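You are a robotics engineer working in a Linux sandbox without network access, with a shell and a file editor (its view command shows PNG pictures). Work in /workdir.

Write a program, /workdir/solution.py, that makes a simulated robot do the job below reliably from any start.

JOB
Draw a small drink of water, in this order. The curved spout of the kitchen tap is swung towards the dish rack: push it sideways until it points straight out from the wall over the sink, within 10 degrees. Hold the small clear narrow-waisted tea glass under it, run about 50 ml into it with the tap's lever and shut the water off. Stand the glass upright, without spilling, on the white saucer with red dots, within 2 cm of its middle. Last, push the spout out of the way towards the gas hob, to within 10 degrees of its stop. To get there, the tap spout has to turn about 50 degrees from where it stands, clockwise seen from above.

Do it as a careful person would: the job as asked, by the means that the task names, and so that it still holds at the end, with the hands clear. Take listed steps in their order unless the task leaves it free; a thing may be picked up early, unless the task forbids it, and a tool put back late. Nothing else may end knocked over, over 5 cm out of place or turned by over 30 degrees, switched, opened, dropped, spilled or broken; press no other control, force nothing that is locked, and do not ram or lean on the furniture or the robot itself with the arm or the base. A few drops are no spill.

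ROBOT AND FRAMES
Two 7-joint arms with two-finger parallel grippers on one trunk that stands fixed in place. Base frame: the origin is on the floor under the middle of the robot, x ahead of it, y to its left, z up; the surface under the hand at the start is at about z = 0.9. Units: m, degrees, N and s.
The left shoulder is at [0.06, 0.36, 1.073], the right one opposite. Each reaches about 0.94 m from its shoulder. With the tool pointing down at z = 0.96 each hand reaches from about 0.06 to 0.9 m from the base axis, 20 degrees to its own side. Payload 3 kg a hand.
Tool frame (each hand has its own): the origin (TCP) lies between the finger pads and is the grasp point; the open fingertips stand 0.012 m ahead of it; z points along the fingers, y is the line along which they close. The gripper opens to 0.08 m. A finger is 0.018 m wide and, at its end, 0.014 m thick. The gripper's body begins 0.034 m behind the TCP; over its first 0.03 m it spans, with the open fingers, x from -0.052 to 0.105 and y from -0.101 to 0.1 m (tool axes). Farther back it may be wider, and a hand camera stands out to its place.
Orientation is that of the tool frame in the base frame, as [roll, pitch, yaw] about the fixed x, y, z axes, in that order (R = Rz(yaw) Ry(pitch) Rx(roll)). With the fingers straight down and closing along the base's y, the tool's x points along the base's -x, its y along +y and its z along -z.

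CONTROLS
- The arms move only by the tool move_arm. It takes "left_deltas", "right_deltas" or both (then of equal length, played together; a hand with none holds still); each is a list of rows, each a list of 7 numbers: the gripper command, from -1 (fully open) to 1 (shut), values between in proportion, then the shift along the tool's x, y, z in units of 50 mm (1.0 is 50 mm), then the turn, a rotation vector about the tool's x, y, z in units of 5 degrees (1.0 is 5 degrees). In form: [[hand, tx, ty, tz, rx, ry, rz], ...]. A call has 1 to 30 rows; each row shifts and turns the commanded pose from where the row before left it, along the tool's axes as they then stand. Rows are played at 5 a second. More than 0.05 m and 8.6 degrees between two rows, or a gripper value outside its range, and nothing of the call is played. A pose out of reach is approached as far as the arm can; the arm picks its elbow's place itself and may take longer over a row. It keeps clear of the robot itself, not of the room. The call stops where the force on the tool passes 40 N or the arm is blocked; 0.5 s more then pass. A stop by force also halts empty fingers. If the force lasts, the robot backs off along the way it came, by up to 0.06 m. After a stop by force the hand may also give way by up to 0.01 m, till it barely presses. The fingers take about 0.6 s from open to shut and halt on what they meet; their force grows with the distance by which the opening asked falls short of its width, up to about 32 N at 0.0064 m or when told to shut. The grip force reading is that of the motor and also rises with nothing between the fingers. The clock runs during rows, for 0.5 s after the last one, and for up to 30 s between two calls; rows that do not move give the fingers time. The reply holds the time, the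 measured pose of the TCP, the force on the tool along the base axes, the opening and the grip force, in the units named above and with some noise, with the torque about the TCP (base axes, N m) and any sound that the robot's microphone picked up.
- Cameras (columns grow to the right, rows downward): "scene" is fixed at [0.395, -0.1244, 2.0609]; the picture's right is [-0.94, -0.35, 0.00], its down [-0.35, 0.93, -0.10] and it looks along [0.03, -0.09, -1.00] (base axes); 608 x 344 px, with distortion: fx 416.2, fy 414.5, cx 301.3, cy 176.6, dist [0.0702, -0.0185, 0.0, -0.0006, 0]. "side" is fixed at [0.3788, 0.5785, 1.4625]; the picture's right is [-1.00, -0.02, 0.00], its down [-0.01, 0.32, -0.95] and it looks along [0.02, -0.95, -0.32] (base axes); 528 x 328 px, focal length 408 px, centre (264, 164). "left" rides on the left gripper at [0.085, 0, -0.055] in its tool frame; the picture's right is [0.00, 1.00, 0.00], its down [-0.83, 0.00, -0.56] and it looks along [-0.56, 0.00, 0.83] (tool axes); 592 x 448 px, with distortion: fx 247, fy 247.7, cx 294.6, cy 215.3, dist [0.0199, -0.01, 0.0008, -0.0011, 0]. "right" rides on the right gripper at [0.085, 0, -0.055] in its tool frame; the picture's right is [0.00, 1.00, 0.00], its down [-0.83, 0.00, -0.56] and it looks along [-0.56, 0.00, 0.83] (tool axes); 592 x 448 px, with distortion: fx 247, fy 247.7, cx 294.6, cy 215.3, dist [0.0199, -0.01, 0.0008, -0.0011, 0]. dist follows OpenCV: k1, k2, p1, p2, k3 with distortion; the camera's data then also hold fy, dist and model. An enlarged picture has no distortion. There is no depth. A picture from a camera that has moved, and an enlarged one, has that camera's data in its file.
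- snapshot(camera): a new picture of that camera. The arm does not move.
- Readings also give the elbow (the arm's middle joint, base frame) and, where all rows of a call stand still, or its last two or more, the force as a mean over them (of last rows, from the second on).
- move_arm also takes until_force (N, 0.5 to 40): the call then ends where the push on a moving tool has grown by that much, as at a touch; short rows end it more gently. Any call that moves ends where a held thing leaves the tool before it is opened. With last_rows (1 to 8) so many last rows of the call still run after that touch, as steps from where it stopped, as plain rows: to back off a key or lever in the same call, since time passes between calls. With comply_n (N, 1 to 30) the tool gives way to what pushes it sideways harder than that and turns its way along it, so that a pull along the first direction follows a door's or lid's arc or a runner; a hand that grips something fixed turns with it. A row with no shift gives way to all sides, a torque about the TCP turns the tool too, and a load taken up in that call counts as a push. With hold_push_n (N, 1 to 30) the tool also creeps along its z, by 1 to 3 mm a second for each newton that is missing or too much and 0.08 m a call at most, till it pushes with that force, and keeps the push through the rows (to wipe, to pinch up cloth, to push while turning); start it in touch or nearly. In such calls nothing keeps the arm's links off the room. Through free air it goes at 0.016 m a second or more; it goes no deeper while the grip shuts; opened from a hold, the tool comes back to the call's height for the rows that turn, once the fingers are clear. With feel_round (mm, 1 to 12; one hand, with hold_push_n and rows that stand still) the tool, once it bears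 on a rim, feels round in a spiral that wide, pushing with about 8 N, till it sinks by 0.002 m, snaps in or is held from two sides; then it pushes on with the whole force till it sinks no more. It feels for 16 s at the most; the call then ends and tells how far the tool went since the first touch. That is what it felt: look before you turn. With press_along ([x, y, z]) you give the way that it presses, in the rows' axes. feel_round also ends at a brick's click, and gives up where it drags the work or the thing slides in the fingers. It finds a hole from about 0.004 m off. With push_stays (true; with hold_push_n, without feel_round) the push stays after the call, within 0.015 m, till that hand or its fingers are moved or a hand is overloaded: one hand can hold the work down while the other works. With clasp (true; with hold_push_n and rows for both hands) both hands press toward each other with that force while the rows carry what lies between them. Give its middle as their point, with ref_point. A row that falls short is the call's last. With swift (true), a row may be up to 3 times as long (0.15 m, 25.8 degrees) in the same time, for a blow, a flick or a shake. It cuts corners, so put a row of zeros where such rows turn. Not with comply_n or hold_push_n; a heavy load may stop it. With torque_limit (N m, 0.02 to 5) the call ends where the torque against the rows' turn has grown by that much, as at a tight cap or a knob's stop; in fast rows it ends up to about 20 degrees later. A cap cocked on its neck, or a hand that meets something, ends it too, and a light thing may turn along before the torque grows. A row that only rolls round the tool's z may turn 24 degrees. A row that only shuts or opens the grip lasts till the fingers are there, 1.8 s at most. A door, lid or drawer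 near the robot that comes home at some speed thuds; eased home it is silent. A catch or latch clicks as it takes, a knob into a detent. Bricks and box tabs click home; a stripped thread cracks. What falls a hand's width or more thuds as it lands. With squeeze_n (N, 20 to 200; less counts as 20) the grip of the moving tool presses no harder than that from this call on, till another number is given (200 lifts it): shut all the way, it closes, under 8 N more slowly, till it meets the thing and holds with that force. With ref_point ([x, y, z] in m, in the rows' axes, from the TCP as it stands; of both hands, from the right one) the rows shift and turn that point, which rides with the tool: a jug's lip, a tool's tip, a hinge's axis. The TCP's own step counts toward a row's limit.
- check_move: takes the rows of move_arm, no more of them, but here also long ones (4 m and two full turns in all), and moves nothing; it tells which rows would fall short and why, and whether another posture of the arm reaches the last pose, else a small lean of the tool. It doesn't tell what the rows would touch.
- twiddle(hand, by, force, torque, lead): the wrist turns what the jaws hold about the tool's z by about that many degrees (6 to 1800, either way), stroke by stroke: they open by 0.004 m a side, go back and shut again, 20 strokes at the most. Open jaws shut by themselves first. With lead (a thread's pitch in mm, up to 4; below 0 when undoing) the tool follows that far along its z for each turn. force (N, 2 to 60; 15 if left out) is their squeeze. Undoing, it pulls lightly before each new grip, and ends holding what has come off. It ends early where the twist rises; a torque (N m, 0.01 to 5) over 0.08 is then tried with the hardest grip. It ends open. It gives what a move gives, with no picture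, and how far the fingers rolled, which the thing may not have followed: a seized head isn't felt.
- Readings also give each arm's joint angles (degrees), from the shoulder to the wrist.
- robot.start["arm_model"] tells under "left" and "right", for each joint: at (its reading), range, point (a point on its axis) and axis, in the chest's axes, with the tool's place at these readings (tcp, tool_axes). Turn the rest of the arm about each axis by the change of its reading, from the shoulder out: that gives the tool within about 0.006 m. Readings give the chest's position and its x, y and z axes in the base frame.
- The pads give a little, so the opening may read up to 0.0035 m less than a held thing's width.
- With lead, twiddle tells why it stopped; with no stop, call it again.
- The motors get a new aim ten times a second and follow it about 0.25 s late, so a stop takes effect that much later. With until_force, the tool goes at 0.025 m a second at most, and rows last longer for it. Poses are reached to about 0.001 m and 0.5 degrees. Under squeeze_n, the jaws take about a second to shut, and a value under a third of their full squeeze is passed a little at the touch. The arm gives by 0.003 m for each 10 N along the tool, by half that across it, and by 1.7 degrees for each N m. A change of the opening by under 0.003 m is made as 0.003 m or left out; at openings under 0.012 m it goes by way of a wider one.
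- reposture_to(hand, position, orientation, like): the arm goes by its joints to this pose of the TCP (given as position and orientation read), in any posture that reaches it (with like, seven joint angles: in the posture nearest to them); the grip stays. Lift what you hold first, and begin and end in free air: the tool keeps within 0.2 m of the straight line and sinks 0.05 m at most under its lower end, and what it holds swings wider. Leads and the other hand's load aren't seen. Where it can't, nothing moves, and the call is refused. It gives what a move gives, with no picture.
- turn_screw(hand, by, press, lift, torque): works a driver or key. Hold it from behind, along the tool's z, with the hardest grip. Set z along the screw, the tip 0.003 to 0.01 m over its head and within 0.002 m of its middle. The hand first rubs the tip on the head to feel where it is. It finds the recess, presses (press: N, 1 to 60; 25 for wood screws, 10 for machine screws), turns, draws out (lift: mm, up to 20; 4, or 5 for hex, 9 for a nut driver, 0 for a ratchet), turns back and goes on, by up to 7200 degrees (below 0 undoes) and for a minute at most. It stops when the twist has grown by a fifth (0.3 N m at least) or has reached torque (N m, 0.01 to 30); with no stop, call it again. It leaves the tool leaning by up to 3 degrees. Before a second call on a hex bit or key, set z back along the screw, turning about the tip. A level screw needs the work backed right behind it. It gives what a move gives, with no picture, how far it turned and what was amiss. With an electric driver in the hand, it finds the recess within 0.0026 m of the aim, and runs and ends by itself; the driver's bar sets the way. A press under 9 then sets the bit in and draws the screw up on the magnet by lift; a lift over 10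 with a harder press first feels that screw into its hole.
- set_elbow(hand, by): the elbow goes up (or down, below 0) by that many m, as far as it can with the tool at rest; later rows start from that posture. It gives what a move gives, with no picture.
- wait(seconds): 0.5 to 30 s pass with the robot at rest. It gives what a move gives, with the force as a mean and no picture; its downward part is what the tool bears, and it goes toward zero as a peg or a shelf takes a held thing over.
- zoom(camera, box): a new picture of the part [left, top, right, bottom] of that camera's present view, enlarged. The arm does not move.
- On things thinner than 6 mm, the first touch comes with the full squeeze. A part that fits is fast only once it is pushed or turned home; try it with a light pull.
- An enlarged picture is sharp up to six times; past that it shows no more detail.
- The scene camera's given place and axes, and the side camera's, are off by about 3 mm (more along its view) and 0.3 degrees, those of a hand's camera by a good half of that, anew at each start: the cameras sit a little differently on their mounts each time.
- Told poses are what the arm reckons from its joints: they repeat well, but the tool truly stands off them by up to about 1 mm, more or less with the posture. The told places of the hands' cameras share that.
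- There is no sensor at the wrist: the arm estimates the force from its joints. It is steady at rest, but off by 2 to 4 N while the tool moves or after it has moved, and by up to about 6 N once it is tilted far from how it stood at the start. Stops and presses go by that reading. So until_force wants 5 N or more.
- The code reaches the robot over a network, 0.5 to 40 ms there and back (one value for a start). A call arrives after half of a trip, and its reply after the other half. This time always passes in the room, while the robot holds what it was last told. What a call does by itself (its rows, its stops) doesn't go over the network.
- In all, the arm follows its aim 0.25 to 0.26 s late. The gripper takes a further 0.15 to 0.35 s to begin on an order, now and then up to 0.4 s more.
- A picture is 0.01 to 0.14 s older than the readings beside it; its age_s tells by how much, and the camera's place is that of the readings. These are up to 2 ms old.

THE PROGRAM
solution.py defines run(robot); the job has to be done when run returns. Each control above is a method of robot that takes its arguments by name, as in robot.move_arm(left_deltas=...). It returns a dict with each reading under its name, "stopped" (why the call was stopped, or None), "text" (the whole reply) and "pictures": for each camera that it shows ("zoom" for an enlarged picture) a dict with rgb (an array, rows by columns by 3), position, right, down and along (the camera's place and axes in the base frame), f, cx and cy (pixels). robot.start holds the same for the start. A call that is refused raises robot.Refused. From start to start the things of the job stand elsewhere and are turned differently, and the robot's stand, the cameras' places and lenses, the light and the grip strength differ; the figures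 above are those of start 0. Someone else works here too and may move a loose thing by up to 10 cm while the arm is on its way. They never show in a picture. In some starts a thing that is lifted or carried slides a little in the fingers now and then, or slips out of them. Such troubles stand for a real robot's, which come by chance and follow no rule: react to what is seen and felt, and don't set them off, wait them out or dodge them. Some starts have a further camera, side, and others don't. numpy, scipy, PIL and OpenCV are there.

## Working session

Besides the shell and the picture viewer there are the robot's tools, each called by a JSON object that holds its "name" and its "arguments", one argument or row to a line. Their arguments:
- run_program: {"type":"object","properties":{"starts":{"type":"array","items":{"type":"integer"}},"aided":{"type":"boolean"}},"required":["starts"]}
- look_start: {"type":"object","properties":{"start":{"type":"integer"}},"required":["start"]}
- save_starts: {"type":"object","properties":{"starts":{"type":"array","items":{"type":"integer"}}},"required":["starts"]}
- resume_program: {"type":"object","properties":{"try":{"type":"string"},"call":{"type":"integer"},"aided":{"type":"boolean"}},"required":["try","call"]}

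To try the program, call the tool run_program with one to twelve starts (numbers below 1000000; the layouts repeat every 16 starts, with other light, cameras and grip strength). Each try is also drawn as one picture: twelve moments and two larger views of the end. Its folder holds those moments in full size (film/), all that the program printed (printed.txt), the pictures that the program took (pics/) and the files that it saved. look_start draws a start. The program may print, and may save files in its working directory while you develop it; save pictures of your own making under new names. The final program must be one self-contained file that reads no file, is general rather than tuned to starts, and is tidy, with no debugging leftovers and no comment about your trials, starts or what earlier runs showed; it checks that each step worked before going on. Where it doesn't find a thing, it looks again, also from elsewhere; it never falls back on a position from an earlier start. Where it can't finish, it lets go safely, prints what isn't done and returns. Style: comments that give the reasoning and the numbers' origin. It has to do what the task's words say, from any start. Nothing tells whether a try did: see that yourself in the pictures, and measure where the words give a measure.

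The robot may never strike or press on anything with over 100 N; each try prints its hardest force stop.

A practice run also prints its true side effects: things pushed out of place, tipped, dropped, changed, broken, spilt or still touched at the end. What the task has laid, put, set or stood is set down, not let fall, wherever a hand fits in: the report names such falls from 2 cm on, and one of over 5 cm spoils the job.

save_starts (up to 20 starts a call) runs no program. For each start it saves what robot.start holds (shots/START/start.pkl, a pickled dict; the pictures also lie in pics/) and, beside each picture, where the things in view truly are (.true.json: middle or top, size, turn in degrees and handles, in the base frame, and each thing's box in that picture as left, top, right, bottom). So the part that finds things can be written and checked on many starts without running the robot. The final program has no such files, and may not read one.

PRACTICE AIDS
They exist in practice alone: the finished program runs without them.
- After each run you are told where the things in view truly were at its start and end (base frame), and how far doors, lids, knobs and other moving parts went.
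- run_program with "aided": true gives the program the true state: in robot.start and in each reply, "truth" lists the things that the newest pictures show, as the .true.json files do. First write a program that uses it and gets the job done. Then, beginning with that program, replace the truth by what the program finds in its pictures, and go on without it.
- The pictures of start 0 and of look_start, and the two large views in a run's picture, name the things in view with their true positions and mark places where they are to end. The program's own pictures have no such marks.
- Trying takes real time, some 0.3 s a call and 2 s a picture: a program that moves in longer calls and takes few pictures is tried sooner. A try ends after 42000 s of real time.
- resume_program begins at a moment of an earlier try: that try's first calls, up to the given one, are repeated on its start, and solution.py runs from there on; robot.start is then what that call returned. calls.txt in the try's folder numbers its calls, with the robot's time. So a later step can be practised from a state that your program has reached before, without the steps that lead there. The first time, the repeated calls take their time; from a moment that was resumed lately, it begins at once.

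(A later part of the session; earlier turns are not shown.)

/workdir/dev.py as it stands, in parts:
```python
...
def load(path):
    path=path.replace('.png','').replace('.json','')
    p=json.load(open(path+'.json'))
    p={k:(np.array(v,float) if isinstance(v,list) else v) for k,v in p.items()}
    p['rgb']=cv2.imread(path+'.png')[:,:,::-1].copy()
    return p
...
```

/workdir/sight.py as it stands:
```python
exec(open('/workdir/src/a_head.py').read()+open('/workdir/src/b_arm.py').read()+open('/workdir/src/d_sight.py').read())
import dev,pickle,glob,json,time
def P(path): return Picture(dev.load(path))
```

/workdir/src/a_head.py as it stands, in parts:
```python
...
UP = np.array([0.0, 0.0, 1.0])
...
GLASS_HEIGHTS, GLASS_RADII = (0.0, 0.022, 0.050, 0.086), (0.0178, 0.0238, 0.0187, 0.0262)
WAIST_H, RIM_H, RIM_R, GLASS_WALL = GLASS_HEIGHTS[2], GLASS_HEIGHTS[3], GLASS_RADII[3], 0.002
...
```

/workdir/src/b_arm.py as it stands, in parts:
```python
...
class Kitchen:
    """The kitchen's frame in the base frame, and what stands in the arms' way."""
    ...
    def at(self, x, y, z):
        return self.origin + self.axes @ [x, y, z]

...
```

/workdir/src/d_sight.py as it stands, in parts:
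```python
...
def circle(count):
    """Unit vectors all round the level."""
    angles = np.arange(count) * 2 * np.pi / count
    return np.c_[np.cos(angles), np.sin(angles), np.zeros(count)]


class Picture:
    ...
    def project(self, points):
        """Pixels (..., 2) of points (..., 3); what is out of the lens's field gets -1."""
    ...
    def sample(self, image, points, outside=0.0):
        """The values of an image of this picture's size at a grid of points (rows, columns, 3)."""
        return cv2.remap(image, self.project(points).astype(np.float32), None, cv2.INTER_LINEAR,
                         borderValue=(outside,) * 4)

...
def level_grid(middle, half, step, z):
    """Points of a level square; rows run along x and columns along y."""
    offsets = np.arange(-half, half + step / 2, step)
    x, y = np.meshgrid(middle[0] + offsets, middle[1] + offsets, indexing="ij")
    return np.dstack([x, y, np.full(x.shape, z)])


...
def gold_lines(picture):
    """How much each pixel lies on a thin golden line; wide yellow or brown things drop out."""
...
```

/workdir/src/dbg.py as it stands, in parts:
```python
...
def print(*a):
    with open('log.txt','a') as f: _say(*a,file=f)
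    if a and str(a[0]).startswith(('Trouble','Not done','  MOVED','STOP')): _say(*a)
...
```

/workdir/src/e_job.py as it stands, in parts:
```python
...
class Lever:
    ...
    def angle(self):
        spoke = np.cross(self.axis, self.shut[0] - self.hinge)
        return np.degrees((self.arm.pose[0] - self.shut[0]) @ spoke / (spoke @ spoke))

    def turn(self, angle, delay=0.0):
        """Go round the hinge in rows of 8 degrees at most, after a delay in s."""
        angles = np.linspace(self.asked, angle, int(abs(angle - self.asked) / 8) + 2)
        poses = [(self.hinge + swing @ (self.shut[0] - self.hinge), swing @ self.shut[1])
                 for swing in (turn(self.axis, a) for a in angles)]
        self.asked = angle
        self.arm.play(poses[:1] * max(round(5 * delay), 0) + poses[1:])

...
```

{"name": "run_program", "arguments": {
  "starts": [200,201,202,203,204,205],
  "aided": true
}}

```text
start 200: the program ran to its end; ended at 59 s after 51 calls; force stops 0; side effects: tea glass tipped; picture: runs/042_start200/film.png
truly, at the start (base frame, m): tap spout middle [0.688, -0.274, 1.117], turned to 50.0 degrees (shut -35.0, open 50.0); tea glass middle [0.329, -0.559, 0.943], turned -7.0 degrees; tea saucer middle [0.37, -0.414, 0.908], turned 91.0 degrees; serving spoon middle [0.58, -0.621, 1.005], turned 119.0 degrees; serving spoon middle [0.623, -0.624, 1.009], turned 34.0 degrees; serving spoon middle [0.601, -0.656, 1.003], turned -82.0 degrees; blue dish cloth middle [0.374, 0.117, 0.916], its own corners [[0.287, 0.147, 0.901], [0.335, 0.047, 0.902], [0.454, 0.029, 0.901], [0.414, 0.229, 0.924]], 51% lying open; cutlery cup middle [0.6, -0.635, 0.967], turned -90.0 degrees; glass wall cupboard door middle [0.528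, -0.421, 1.754], turned to 0.0 degrees (shut 0.0, open 92.0); jar of pepper paste middle [0.63, -0.5, 0.95], turned -94.0 degrees; soap pump middle [0.75, -0.355, 1.06], slid to -0.0 (shut 0.0, open 0.014)
truly, at the end (base frame, m): tap spout middle [0.688, -0.274, 1.117], turned to 50.0 degrees (shut -35.0, open 50.0); tea glass middle [0.433, -0.548, 0.922], turned -93.0 degrees; tea saucer middle [0.37, -0.414, 0.908], turned 91.0 degrees; blue dish cloth middle [0.374, 0.117, 0.916], its own corners [[0.287, 0.147, 0.901], [0.335, 0.047, 0.902], [0.454, 0.029, 0.901], [0.414, 0.229, 0.924]], 51% lying open; front left hob knob middle [0.435, 0.275, 0.97], turned to 0.0 degrees (shut 0.0, open 160.0); hob spark button middle [0.355, 0.275, 0.964], slid to -0.0 (shut 0.0, open 0.003); back left hob knob middle [0.52, 0.275, 0.97], turned to 0.0 degrees (shut 0.0, open 160.0); front right hob knob middle [0.605, 0.275, 0.97], turned to 0.0 degrees (shut 0.0, open 160.0); silk posy in foam middle [0.74, 0.06, 1.026], turned -90.0 degrees; lace pot middle [0.74, 0.058, 0.963], turned -90.0 degrees; back right hob knob middle [0.69, 0.275, 0.97], turned to 0.0 degrees (shut 0.0, open 160.0); serving spoon middle [0.58, -0.621, 1.005], turned 119.0 degrees; steel soup pot lid middle [0.455, 0.455, 1.089], turned -90.0 degrees; steel soup pot middle [0.455, 0.455, 1.027], turned -90.0 degrees; serving spoon middle [0.623, -0.624, 1.009], turned 34.0 degrees; jar of pepper paste middle [0.63, -0.5, 0.95], turned -94.0 degrees
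truly, parts that move: tap spout turns from -35 (shut) to 50 (open) degrees: 50 at the start, 50 to 50 on the way, 50 at the end; glass wall cupboard door turns from 0 (shut) to 92 (open) degrees: 0 at the start, 0 to 0 on the way, 0 at the end; soap pump slides from 0 (shut) to 14 (open) mm: -0 at the start, -0 to -0 on the way, -0 at the end; front left hob knob turns from 0 (shut) to 160 (open) degrees: 0 at the start, 0 to 0 on the way, 0 at the end; hob spark button slides from 0 (shut) to 3 (open) mm: -0 at the start, -0 to -0 on the way, -0 at the end; back left hob knob turns from 0 (shut) to 160 (open) degrees: 0 at the start, 0 to 0 on the way, 0 at the end; front right hob knob turns from 0 (shut) to 160 (open) degrees: 0 at the start, 0 to 0 on the way, 0 at the end; back right hob knob turns from 0 (shut) to 160 (open) degrees: 0 at the start, 0 to 0 on the way, 0 at the end

start 201: the program crashed; ended at 30 s after 25 calls; force stops 0; side effects: tea glass is still touched; picture: runs/042_start201/film.png
truly, at the start (base frame, m): tap spout middle [0.638, -0.273, 1.117], turned to 50.0 degrees (shut -35.0, open 50.0); tea glass middle [0.475, -0.467, 0.943], turned 73.0 degrees; tea saucer middle [0.333, -0.634, 0.908], turned 101.0 degrees; glass wall cupboard door middle [0.478, -0.421, 1.754], turned to 0.0 degrees (shut 0.0, open 92.0)
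truly, at the end (base frame, m): tap spout middle [0.638, -0.273, 1.117], turned to 50.0 degrees (shut -35.0, open 50.0); tea glass middle [0.474, -0.467, 0.993], turned 73.0 degrees; tea saucer middle [0.333, -0.634, 0.908], turned 101.0 degrees; jar of pepper paste middle [0.58, -0.5, 0.95], turned -94.0 degrees; serving spoon middle [0.53, -0.621, 1.005], turned 119.0 degrees; serving spoon middle [0.574, -0.624, 1.009], turned 34.0 degrees; cutlery cup middle [0.55, -0.635, 0.967], turned -90.0 degrees; serving spoon middle [0.552, -0.656, 1.003], turned -82.0 degrees; blue dish cloth middle [0.324, 0.117, 0.916], its own corners [[0.237, 0.147, 0.901], [0.285, 0.047, 0.902], [0.404, 0.029, 0.901], [0.364, 0.229, 0.924]], 51% lying open; soap pump middle [0.7, -0.355, 1.06], slid to -0.0 (shut 0.0, open 0.014); dish sponge middle [0.715, -0.445, 0.921]; front left hob knob middle [0.385, 0.275, 0.97], turned to 0.0 degrees (shut 0.0, open 160.0); kitchen tap lever middle [0.644, -0.27, 0.967], turned to -0.0 degrees (shut 0.0, open 48.0); sink caddy middle [0.715, -0.4, 0.927], turned -90.0 degrees; washing-up liquid dispenser middle [0.715, -0.355, 0.968], turned -90.0 degrees; hob spark button middle [0.305, 0.275, 0.964], slid to -0.0 (shut 0.0, open 0.003)
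truly, parts that move: tap spout turns from -35 (shut) to 50 (open) degrees: 50 at the start, 50 to 50 on the way, 50 at the end; glass wall cupboard door turns from 0 (shut) to 92 (open) degrees: 0 at the start, 0 to 0 on the way, 0 at the end; front left hob knob turns from 0 (shut) to 160 (open) degrees: 0 at the start, 0 to 0 on the way, 0 at the end; hob spark button slides from 0 (shut) to 3 (open) mm: -0 at the start, -0 to -0 on the way, -0 at the end; back left hob knob turns from 0 (shut) to 160 (open) degrees: 0 at the start, 0 to 0 on the way, 0 at the end; front right hob knob turns from 0 (shut) to 160 (open) degrees: 0 at the start, 0 to 0 on the way, 0 at the end; back right hob knob turns from 0 (shut) to 160 (open) degrees: 0 at the start, 0 to 0 on the way, 0 at the end; soap pump slides from 0 (shut) to 14 (open) mm: -0 at the start, -0 to -0 on the way, -0 at the end
Traceback (most recent call last):
  File "solution.py", line 1386, in run
    job = Job(robot); job.find_kitchen(); job.park_left(); _tip(job)
                                                           ~~~~^^^^^
  File "solution.py", line 1382, in _tip
    raise Failed('no tipping way')
<run_path>.Failed: no tipping way

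start 202: the program ran to its end; ended at 58 s after 51 calls; force stops 0; side effects: tea glass tipped; picture: runs/042_start202/film.png
truly, at the start (base frame, m): tap spout middle [0.688, -0.223, 1.117], turned to 50.0 degrees (shut -35.0, open 50.0); tea glass middle [0.365, -0.659, 0.943], turned -133.0 degrees; tea saucer middle [0.49, -0.473, 0.908], turned -90.0 degrees; glass wall cupboard door middle [0.528, -0.371, 1.754], turned to 0.0 degrees (shut 0.0, open 92.0); serving spoon middle [0.58, -0.571, 1.005], turned 119.0 degrees
truly, at the end (base frame, m): tap spout middle [0.688, -0.223, 1.117], turned to 50.0 degrees (shut -35.0, open 50.0); tea glass middle [0.268, -0.635, 0.922], turned -148.0 degrees; tea saucer middle [0.49, -0.473, 0.908], turned -90.0 degrees; blue dish cloth middle [0.374, 0.167, 0.916], its own corners [[0.287, 0.197, 0.901], [0.335, 0.097, 0.902], [0.454, 0.079, 0.901], [0.414, 0.279, 0.924]], 51% lying open; front left hob knob middle [0.435, 0.325, 0.97], turned to 0.0 degrees (shut 0.0, open 160.0); back left hob knob middle [0.52, 0.325, 0.97], turned to 0.0 degrees (shut 0.0, open 160.0); hob spark button middle [0.355, 0.325, 0.964], slid to -0.0 (shut 0.0, open 0.003); front right hob knob middle [0.605, 0.325, 0.97], turned to 0.0 degrees (shut 0.0, open 160.0); silk posy in foam middle [0.74, 0.11, 1.026], turned -90.0 degrees; lace pot middle [0.74, 0.108, 0.963], turned -90.0 degrees; back right hob knob middle [0.69, 0.325, 0.97], turned to 0.0 degrees (shut 0.0, open 160.0); serving spoon middle [0.58, -0.571, 1.005], turned 119.0 degrees; steel soup pot lid middle [0.455, 0.505, 1.089], turned -90.0 degrees; steel soup pot middle [0.455, 0.505, 1.027], turned -90.0 degrees; serving spoon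 middle [0.624, -0.574, 1.009], turned 34.0 degrees; jar of pepper paste middle [0.63, -0.45, 0.95], turned -94.0 degrees
truly, parts that move: tap spout turns from -35 (shut) to 50 (open) degrees: 50 at the start, 50 to 50 on the way, 50 at the end; glass wall cupboard door turns from 0 (shut) to 92 (open) degrees: 0 at the start, 0 to 0 on the way, 0 at the end; hob spark button slides from 0 (shut) to 3 (open) mm: -0 at the start, -0 to -0 on the way, -0 at the end; front left hob knob turns from 0 (shut) to 160 (open) degrees: 0 at the start, 0 to 0 on the way, 0 at the end; back left hob knob turns from 0 (shut) to 160 (open) degrees: 0 at the start, 0 to 0 on the way, 0 at the end; front right hob knob turns from 0 (shut) to 160 (open) degrees: 0 at the start, 0 to 0 on the way, 0 at the end; back right hob knob turns from 0 (shut) to 160 (open) degrees: 0 at the start, 0 to 0 on the way, 0 at the end; hob drawer slides from 0 (shut) to 379 (open) mm: 0 at the start, 0 to 0 on the way, 0 at the end

start 203: the program ran to its end; ended at 56 s after 51 calls; force stops 0; side effects: tea glass tipped; picture: runs/042_start203/film.png
truly, at the start (base frame, m): tap spout middle [0.638, -0.223, 1.117], turned to 50.0 degrees (shut -35.0, open 50.0); tea glass middle [0.29, -0.704, 0.943], turned 71.0 degrees; tea saucer middle [0.376, -0.46, 0.908], turned -67.0 degrees; serving spoon middle [0.53, -0.571, 1.005], turned 119.0 degrees; glass wall cupboard door middle [0.478, -0.371, 1.754], turned to 0.0 degrees (shut 0.0, open 92.0); serving spoon middle [0.574, -0.574, 1.009], turned 34.0 degrees; serving spoon middle [0.552, -0.606, 1.003], turned -82.0 degrees
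truly, at the end (base frame, m): tap spout middle [0.638, -0.223, 1.117], turned to 50.0 degrees (shut -35.0, open 50.0); tea glass middle [0.384, -0.672, 0.922], turned 152.0 degrees; tea saucer middle [0.376, -0.46, 0.908], turned -67.0 degrees; blue dish cloth middle [0.324, 0.167, 0.916], its own corners [[0.237, 0.197, 0.901], [0.285, 0.097, 0.902], [0.404, 0.079, 0.901], [0.364, 0.279, 0.924]], 51% lying open; front left hob knob middle [0.385, 0.325, 0.97], turned to 0.0 degrees (shut 0.0, open 160.0); hob spark button middle [0.305, 0.325, 0.964], slid to -0.0 (shut 0.0, open 0.003); back left hob knob middle [0.47, 0.325, 0.97], turned to 0.0 degrees (shut 0.0, open 160.0); front right hob knob middle [0.555, 0.325, 0.97], turned to 0.0 degrees (shut 0.0, open 160.0); silk posy in foam middle [0.69, 0.11, 1.026], turned -90.0 degrees; lace pot middle [0.69, 0.108, 0.963], turned -90.0 degrees; back right hob knob middle [0.64, 0.325, 0.97], turned to 0.0 degrees (shut 0.0, open 160.0); serving spoon middle [0.53, -0.571, 1.005], turned 119.0 degrees; steel soup pot lid middle [0.405, 0.505, 1.089], turned -90.0 degrees; steel soup pot middle [0.405, 0.505, 1.027], turned -90.0 degrees; serving spoon middle [0.574, -0.574, 1.009], turned 34.0 degrees; jar of pepper paste middle [0.58, -0.45, 0.95], turned -94.0 degrees
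truly, parts that move: tap spout turns from -35 (shut) to 50 (open) degrees: 50 at the start, 50 to 50 on the way, 50 at the end; glass wall cupboard door turns from 0 (shut) to 92 (open) degrees: 0 at the start, 0 to 0 on the way, 0 at the end; front left hob knob turns from 0 (shut) to 160 (open) degrees: 0 at the start, 0 to 0 on the way, 0 at the end; hob spark button slides from 0 (shut) to 3 (open) mm: -0 at the start, -0 to -0 on the way, -0 at the end; back left hob knob turns from 0 (shut) to 160 (open) degrees: 0 at the start, 0 to 0 on the way, 0 at the end; front right hob knob turns from 0 (shut) to 160 (open) degrees: 0 at the start, 0 to 0 on the way, 0 at the end; back right hob knob turns from 0 (shut) to 160 (open) degrees: 0 at the start, 0 to 0 on the way, 0 at the end

start 204: the program ran to its end; ended at 63 s after 53 calls; force stops 0; side effects: tea glass tipped; picture: runs/042_start204/film.png
truly, at the start (base frame, m): tap spout middle [0.788, -0.174, 1.117], turned to 50.0 degrees (shut -35.0, open 50.0); tea glass middle [0.538, -0.584, 0.943], turned -141.0 degrees; tea saucer middle [0.492, -0.417, 0.908], turned -150.0 degrees; serving spoon middle [0.68, -0.521, 1.005], turned 119.0 degrees; serving spoon middle [0.723, -0.524, 1.009], turned 34.0 degrees; serving spoon middle [0.701, -0.556, 1.003], turned -82.0 degrees
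truly, at the end (base frame, m): tap spout middle [0.788, -0.174, 1.117], turned to 50.0 degrees (shut -35.0, open 50.0); tea glass middle [0.474, -0.632, 0.923], turned 150.0 degrees; tea saucer middle [0.492, -0.417, 0.908], turned -150.0 degrees; blue dish cloth middle [0.474, 0.217, 0.916], its own corners [[0.387, 0.247, 0.901], [0.435, 0.147, 0.902], [0.554, 0.129, 0.901], [0.514, 0.329, 0.924]], 51% lying open; front left hob knob middle [0.535, 0.375, 0.97], turned to 0.0 degrees (shut 0.0, open 160.0); hob spark button middle [0.455, 0.375, 0.964], slid to -0.0 (shut 0.0, open 0.003); back left hob knob middle [0.62, 0.375, 0.97], turned to 0.0 degrees (shut 0.0, open 160.0); front right hob knob middle [0.705, 0.375, 0.97], turned to 0.0 degrees (shut 0.0, open 160.0); silk posy in foam middle [0.84, 0.16, 1.026], turned -90.0 degrees; lace pot middle [0.84, 0.158, 0.963], turned -90.0 degrees; serving spoon middle [0.68, -0.521, 1.005], turned 119.0 degrees; back right hob knob middle [0.79, 0.375, 0.97], turned to 0.0 degrees (shut 0.0, open 160.0); steel soup pot lid middle [0.555, 0.555, 1.089], turned -90.0 degrees; steel soup pot middle [0.555, 0.555, 1.027], turned -90.0 degrees; serving spoon middle [0.723, -0.524, 1.009], turned 34.0 degrees; jar of pepper paste middle [0.73, -0.4, 0.95], turned -94.0 degrees
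truly, parts that move: tap spout turns from -35 (shut) to 50 (open) degrees: 50 at the start, 50 to 50 on the way, 50 at the end; hob spark button slides from 0 (shut) to 3 (open) mm: -0 at the start, -0 to -0 on the way, -0 at the end; front left hob knob turns from 0 (shut) to 160 (open) degrees: 0 at the start, 0 to 0 on the way, 0 at the end; back left hob knob turns from 0 (shut) to 160 (open) degrees: 0 at the start, 0 to 0 on the way, 0 at the end; front right hob knob turns from 0 (shut) to 160 (open) degrees: 0 at the start, 0 to 0 on the way, 0 at the end; back right hob knob turns from 0 (shut) to 160 (open) degrees: 0 at the start, 0 to 0 on the way, 0 at the end; hob drawer slides from 0 (shut) to 379 (open) mm: 0 at the start, 0 to 0 on the way, 0 at the end

start 205: the program ran to its end; ended at 49 s after 48 calls; force stops 0; side effects: tea glass tipped; picture: runs/042_start205/film.png
truly, at the start (base frame, m): tap spout middle [0.738, -0.224, 1.117], turned to 50.0 degrees (shut -35.0, open 50.0); tea glass middle [0.478, -0.438, 0.943], turned 112.0 degrees; tea saucer middle [0.409, -0.67, 0.908], turned 21.0 degrees; glass wall cupboard door middle [0.578, -0.371, 1.754], turned to 0.0 degrees (shut 0.0, open 92.0); blue dish cloth middle [0.424, 0.167, 0.916], its own corners [[0.337, 0.197, 0.901], [0.385, 0.097, 0.902], [0.504, 0.079, 0.901], [0.464, 0.279, 0.924]], 51% lying open; serving spoon middle [0.63, -0.571, 1.005], turned 119.0 degrees
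truly, at the end (base frame, m): tap spout middle [0.738, -0.224, 1.117], turned to 50.0 degrees (shut -35.0, open 50.0); tea glass middle [0.487, -0.392, 0.923], turned 153.0 degrees; tea saucer middle [0.409, -0.67, 0.908], turned 21.0 degrees; blue dish cloth middle [0.424, 0.167, 0.916], its own corners [[0.337, 0.197, 0.901], [0.385, 0.097, 0.902], [0.504, 0.079, 0.901], [0.464, 0.279, 0.924]], 51% lying open; front left hob knob middle [0.485, 0.325, 0.97], turned to 0.0 degrees (shut 0.0, open 160.0); back left hob knob middle [0.57, 0.325, 0.97], turned to 0.0 degrees (shut 0.0, open 160.0); hob spark button middle [0.405, 0.325, 0.964], slid to -0.0 (shut 0.0, open 0.003); front right hob knob middle [0.655, 0.325, 0.97], turned to 0.0 degrees (shut 0.0, open 160.0); silk posy in foam middle [0.79, 0.11, 1.026], turned -90.0 degrees; lace pot middle [0.79, 0.108, 0.963], turned -90.0 degrees; serving spoon middle [0.63, -0.571, 1.005], turned 119.0 degrees; back right hob knob middle [0.74, 0.325, 0.97], turned to 0.0 degrees (shut 0.0, open 160.0); steel soup pot lid middle [0.505, 0.505, 1.089], turned -90.0 degrees; steel soup pot middle [0.505, 0.505, 1.027], turned -90.0 degrees; serving spoon middle [0.673, -0.574, 1.009], turned 34.0 degrees; jar of pepper paste middle [0.68, -0.45, 0.95], turned -94.0 degrees
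truly, parts that move: tap spout turns from -35 (shut) to 50 (open) degrees: 50 at the start, 50 to 50 on the way, 50 at the end; glass wall cupboard door turns from 0 (shut) to 92 (open) degrees: 0 at the start, 0 to 0 on the way, 0 at the end; front left hob knob turns from 0 (shut) to 160 (open) degrees: 0 at the start, 0 to 0 on the way, 0 at the end; hob spark button slides from 0 (shut) to 3 (open) mm: -0 at the start, -0 to -0 on the way, -0 at the end; back left hob knob turns from 0 (shut) to 160 (open) degrees: 0 at the start, 0 to 0 on the way, 0 at the end; front right hob knob turns from 0 (shut) to 160 (open) degrees: 0 at the start, 0 to 0 on the way, 0 at the end; kitchen tap lever turns from 0 (shut) to 48 (open) degrees: -0 at the start, -0 to -0 on the way, -0 at the end; back right hob knob turns from 0 (shut) to 160 (open) degrees: 0 at the start, 0 to 0 on the way, 0 at the end
```

```bash
cd /workdir && cat runs/042_start200/lying.json | cut -c1-500; ls runs/042_start200/pics | grep png | tail -11 | tr '\n' ' '; cat > fallen.py <<'E'
from sight import *
def lying_outline(picture, waists, axis, margin=0.0):
    view = waists - picture.place
    across = np.cross(axis, view)
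    across /= np.linalg.norm(across, axis=1, keepdims=True)
    onward = np.cross(axis, across) * np.sign(view @ axis)[:, None]
    heights, half = np.linspace(0, RIM_H, 14), circle(12)[1:6, :2]
    flank = np.c_[heights, np.interp(heights, GLASS_HEIGHTS, GLASS_RADII) + margin, np.zeros(14)]
    shape = np.vstack([flank, np.c_[[RIM_H + margin] * 5, RIM_R * half],
                       flank[::-1] * [1, -1, 1], np.c_[[-margin] * 5, -GLASS_RADII[0] * half]])
    frames = np.stack([np.broadcast_to(axis, view.shape), across, onward], 1)
    return waists[:, None] + (shape - [WAIST_H, 0, 0]) @ frames
AGG={'mean':lambda v:v.mean(1),'std':lambda v:v.mean(1)-v.std(1),'std2':lambda v:v.mean(1)-2*v.std(1),'q':lambda v:np.sort(v,1)[:,:19].mean(1)}
def coarse(picture,near,within,Cs=(0.004,0.008),OFFs=(0.5,1)):
    down, right = np.gradient(cv2.GaussianBlur(np.log(picture.grey), (0, 0), 0.8))
    ppm = picture.lens[0, 0] / (picture.place[2] - near[2]); step=0.004
    S=[cv2.GaussianBlur(np.dstack([right ** 2 - down ** 2, 2 * right * down]) / (right ** 2 + down ** 2 + C ** 2)[..., None],(0,0),0.5*step*ppm) for C in Cs]
    B=[np.linalg.norm(s,axis=2) for s in S]
    waists = level_grid(near, within, step, near[2]).reshape(-1, 3); out={}
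    for a in range(0,360,10):
        axis=turn(UP,a)[:,0]; u=picture.project(lying_outline(picture, waists, axis)); u2=picture.project(lying_outline(picture, waists, axis,0.008)).astype(np.float32)
        e=np.exp(-2j*np.angle(np.gradient(u@[1,1j],axis=1))); u=u.astype(np.float32)
        for C,s,b in zip(Cs,S,B):
            on=-(cv2.remap(s,u,None,1)@[1,1j]*e).real; off=cv2.remap(b,u2,None,1,borderValue=1.0)
            for O in OFFs:
                for n,f in AGG.items(): out.setdefault((C,O,n),[]).append(f(on-O*off))
    return waists,{k:np.array(v).max(0) for k,v in out.items()}
def cases():
    for d in sorted(glob.glob('runs/042_*'))+['runs/041_start6086']:
        if '6086' in d:
            k=Kitchen([0.753,-0.0995],0); c=np.array([0.389,-0.587,0.923]); F=sorted(glob.glob(d+'/pics/*_right.png'))[-5:]; Z=[None]*5
        else:
            try: j=json.load(open(d+'/lying.json'))
            except OSError: continue
            k=Kitchen(j['origin'][:2],j['yaw']); c=np.array(j['glass']['centre']); Z=sorted(glob.glob(d+'/pics/*zoom*.png')); F=sorted(glob.glob(d+'/pics/*_right.png'))[-len(Z):]
        for f,z in zip(F,Z): yield f,z,k,c
if __name__=='__main__':
    R={}
    for f,z,k,c in cases():
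        w,sc=coarse(P(f),k.at(-0.42,-0.42,0.923),0.24); d=np.linalg.norm(w-c,axis=1)
        for key,v in sc.items(): R.setdefault(key,[]).append((v[d<0.015].max(),v[d>0.06].max()))
    pickle.dump(R,open('v/R.pkl','wb'))
    for key,v in R.items():
        v=np.array(v); m=v[:,0]-v[:,1]; print(key,'wins',(m>0).sum(),len(m),'margin/sd %.2f'%(m.mean()/m.std()),''.join('+' if x>0 else '-' for x in m))
E
OMP_NUM_THREADS=1 timeout 570 python3 fallen.py
```

```text
{"glass": {"name": "tea glass", "centre": [0.433, -0.548, 0.922], "size": [0.051, 0.053, 0.087], "yaw": -93.0, "tilt": 87, "foot_top_z": [0.888, 0.955]}, "origin": [0.7491366594530315, -0.19907043660715806, 0.0], "yaw": -0.20000000000254659}
029_right.png 042_right.png 043_zoom.png 046_right.png 047_zoom.png 051_right.png 052_zoom.png 055_right.png 056_zoom.png 060_right.png 061_zoom.png (0.004, 0.5, 'mean') wins 16 30 margin/sd -0.09 -----+-++--+-++-+-+--+-+++++++
(0.004, 0.5, 'std') wins 19 30 margin/sd 0.30 --+--+-++--+-+-++++-++-+++++++
(0.004, 0.5, 'std2') wins 10 30 margin/sd -0.52 -----+-+---+-+--++---+-+---+-+
(0.004, 0.5, 'q') wins 18 30 margin/sd 0.28 --+--+-++--+-+--+++-++-+++++++
(0.004, 1, 'mean') wins 15 30 margin/sd -0.17 ---+-+-++--+-+--+----+-+++++++
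(0.004, 1, 'std') wins 10 30 margin/sd -0.51 -----+-----+-+--++---+---+++-+
(0.004, 1, 'std2') wins 1 30 margin/sd -1.36 ---------------------+--------
(0.004, 1, 'q') wins 12 30 margin/sd -0.35 -----+-++--+-+--++---+---+++-+
(0.008, 0.5, 'mean') wins 17 30 margin/sd 0.05 -----+-++--+-++-+-++-+-+++++++
(0.008, 0.5, 'std') wins 20 30 margin/sd 0.26 --+--+-++--+++-++++-++-+++++++
(0.008, 0.5, 'std2') wins 5 30 margin/sd -0.89 -----+-------+--+----+-----+--
(0.008, 0.5, 'q') wins 19 30 margin/sd 0.38 --+--+-++--+-+-++++-++-+++++++
(0.008, 1, 'mean') wins 15 30 margin/sd -0.04 ---+-+-++--+-+--+-+--+--++++++
(0.008, 1, 'std') wins 11 30 margin/sd -0.51 -----+-+---+-+--++---+---+++-+
(0.008, 1, 'std2') wins 0 30 margin/sd -1.37 ------------------------------
(0.008, 1, 'q') wins 14 30 margin/sd -0.32 -----+-++--+-+-++++--+---+++-+
```

```bash
cd /workdir && cat > t71.py <<'E'
from fallen import *
rows={}
for f,z,k,c in cases():
    if z is None: continue
    p=P(f); u=p.project(c); im=cv2.imread(f)
    a=cv2.warpAffine(im,np.array([[1.5,0,75-1.5*u[0]],[0,1.5,75-1.5*u[1]]]),(150,150),flags=cv2.INTER_CUBIC)
    b=cv2.resize(cv2.imread(z)[:,72:520],(150,150),interpolation=cv2.INTER_AREA)
    rows.setdefault(f[:17],[]).extend([a,b])
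cv2.imwrite('v/ly.png',np.vstack([np.hstack(r) for r in rows.values()]))
E
python3 t71.py
```

```text
(no output)
```

View /workdir/v/ly.png

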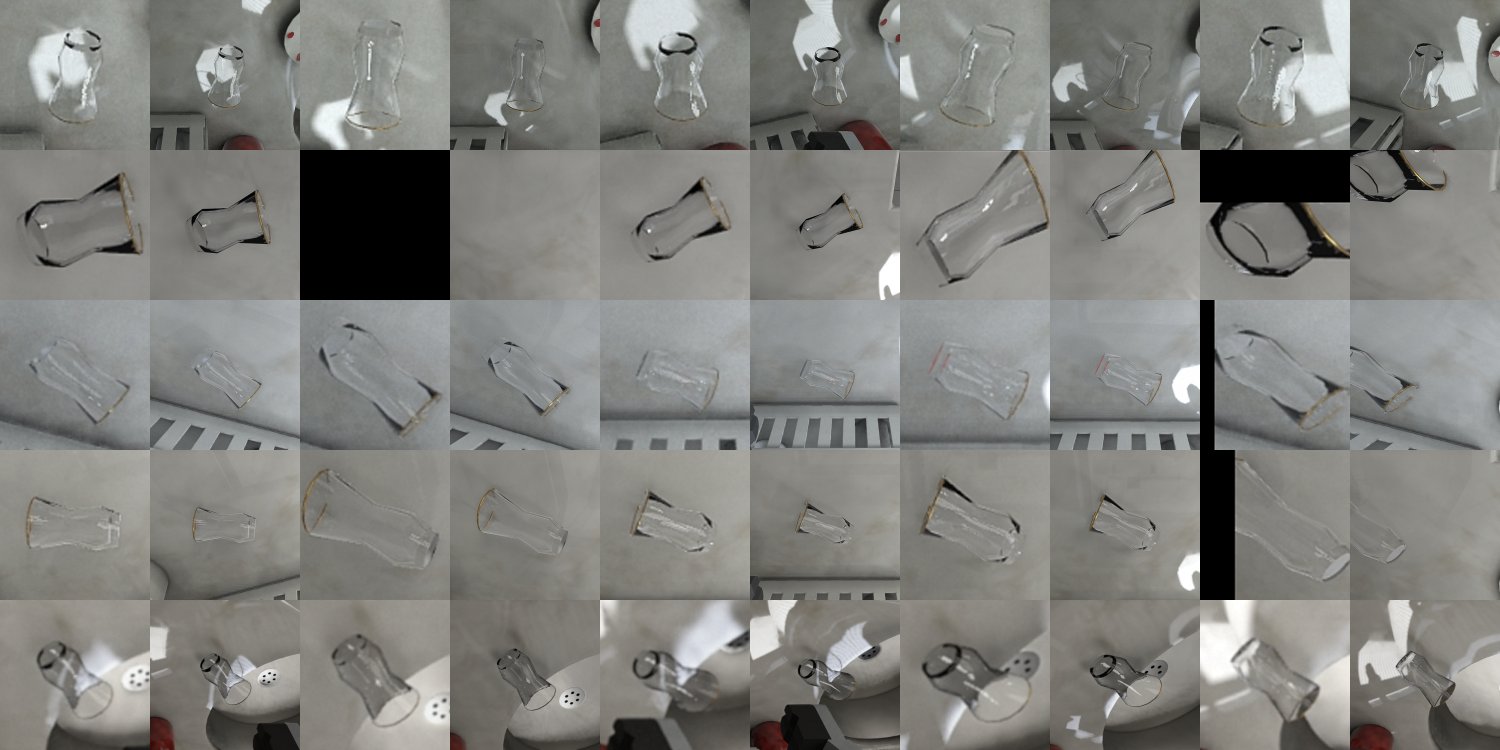

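```bash
cd /workdir && cat > t72.py <<'E'
from fallen import *
def coarse(picture,near,within):
    down, right = np.gradient(cv2.GaussianBlur(np.log(picture.grey), (0, 0), 0.8))
    ppm = picture.lens[0, 0] / (picture.place[2] - near[2]); step=0.004
    s=cv2.GaussianBlur(np.dstack([right ** 2 - down ** 2, 2 * right * down]) / (right ** 2 + down ** 2 + 0.008 ** 2)[..., None],(0,0),0.5*step*ppm)
    b=np.linalg.norm(s,axis=2); w=int(step*ppm)|1
    g=cv2.dilate(gold_lines(picture),np.ones((w,w)))
    waists = level_grid(near, within, step, near[2]).reshape(-1, 3); out={}
    for a in range(0,360,10):
        axis,side=turn(UP,a).T[:2]; o=lying_outline(picture, waists, axis); u=picture.project(o)
        e=np.exp(-2j*np.angle(np.gradient(u@[1,1j],axis=1)))
        on=-(picture.sample(s,o)@[1,1j]*e).real; off=picture.sample(b,lying_outline(picture, waists, axis,0.008),1.0)
        ring=RIM_R*circle(12)[:7]@[side,UP,axis]
        G=picture.sample(g,waists[:,None]+(RIM_H-WAIST_H)*axis+ring)
        for O in (0,0.5):
            v=(on-O*off).mean(1).clip(0)
            for lo,hi in((0,0.06),(0,0.12),(0.02,0.08),(0.03,0.06)):
                gg=((G-lo)/(hi-lo)).clip(0,1).mean(1)
                out.setdefault((O,lo,hi,'*'),[]).append(v*gg)
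                out.setdefault((O,lo,hi,'2'),[]).append(v*v*gg)
    return waists,{k:np.array(v).max(0) for k,v in out.items()}
R={}
for f,z,k,c in cases():
    w,sc=coarse(P(f),k.at(-0.42,-0.42,0.923),0.24); d=np.linalg.norm(w-c,axis=1)
    for key,v in sc.items(): R.setdefault(key,[]).append((v[d<0.015].max(),v[d>0.06].max()))
for key,v in R.items():
    v=np.array(v); m=v[:,0]-v[:,1]; print(key,'wins',(m>0).sum(),len(m),'median true %.3f, false median %.3f max %.3f'%(np.median(v[:,0]),np.median(v[:,1]),v[:,1].max()),''.join('+' if x>0 else '-' for x in m))
E
OMP_NUM_THREADS=1 timeout 570 python3 t72.py
```

```text
(0, 0, 0.06, '*') wins 26 30 median true 0.231, false median 0.119 max 0.219 ++++++-++++++++++++---++++++++
(0, 0, 0.06, '2') wins 23 30 median true 0.087, false median 0.037 max 0.082 --++++-++-+++++++++---++++++++
(0, 0, 0.12, '*') wins 26 30 median true 0.127, false median 0.062 max 0.153 ++++++-++++++++++++---++++++++
(0, 0, 0.12, '2') wins 25 30 median true 0.044, false median 0.019 max 0.041 -+++++-++++++++++++---++++++++
(0, 0.02, 0.08, '*') wins 24 30 median true 0.143, false median 0.061 max 0.196 ++++++-+++++-++++++----+++++++
(0, 0.02, 0.08, '2') wins 26 30 median true 0.049, false median 0.013 max 0.045 ++++++-++++++++++++---++++++++
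(0, 0.03, 0.06, '*') wins 24 30 median true 0.162, false median 0.068 max 0.203 ++++++-+++++-++++++----+++++++
(0, 0.03, 0.06, '2') wins 27 30 median true 0.059, false median 0.013 max 0.047 ++++++-+++++++++++++--++++++++
(0.5, 0, 0.06, '*') wins 25 30 median true 0.151, false median 0.032 max 0.087 ++++++-++-+++++++++---++++++++
(0.5, 0, 0.06, '2') wins 24 30 median true 0.039, false median 0.006 max 0.025 -+++++-++-+++++++++---++++++++
(0.5, 0, 0.12, '*') wins 25 30 median true 0.081, false median 0.016 max 0.044 ++++++-++-+++++++++---++++++++
(0.5, 0, 0.12, '2') wins 24 30 median true 0.021, false median 0.003 max 0.013 -+++++-++-+++++++++---++++++++
(0.5, 0.02, 0.08, '*') wins 27 30 median true 0.086, false median 0.009 max 0.036 ++++++-+++++++++++++--++++++++
(0.5, 0.02, 0.08, '2') wins 25 30 median true 0.020, false median 0.001 max 0.009 ++++++-++-+++++++++---++++++++
(0.5, 0.03, 0.06, '*') wins 27 30 median true 0.091, false median 0.009 max 0.029 ++++++-+++++++++++++--++++++++
(0.5, 0.03, 0.06, '2') wins 26 30 median true 0.025, false median 0.001 max 0.006 ++++++-++-++++++++++--++++++++
```

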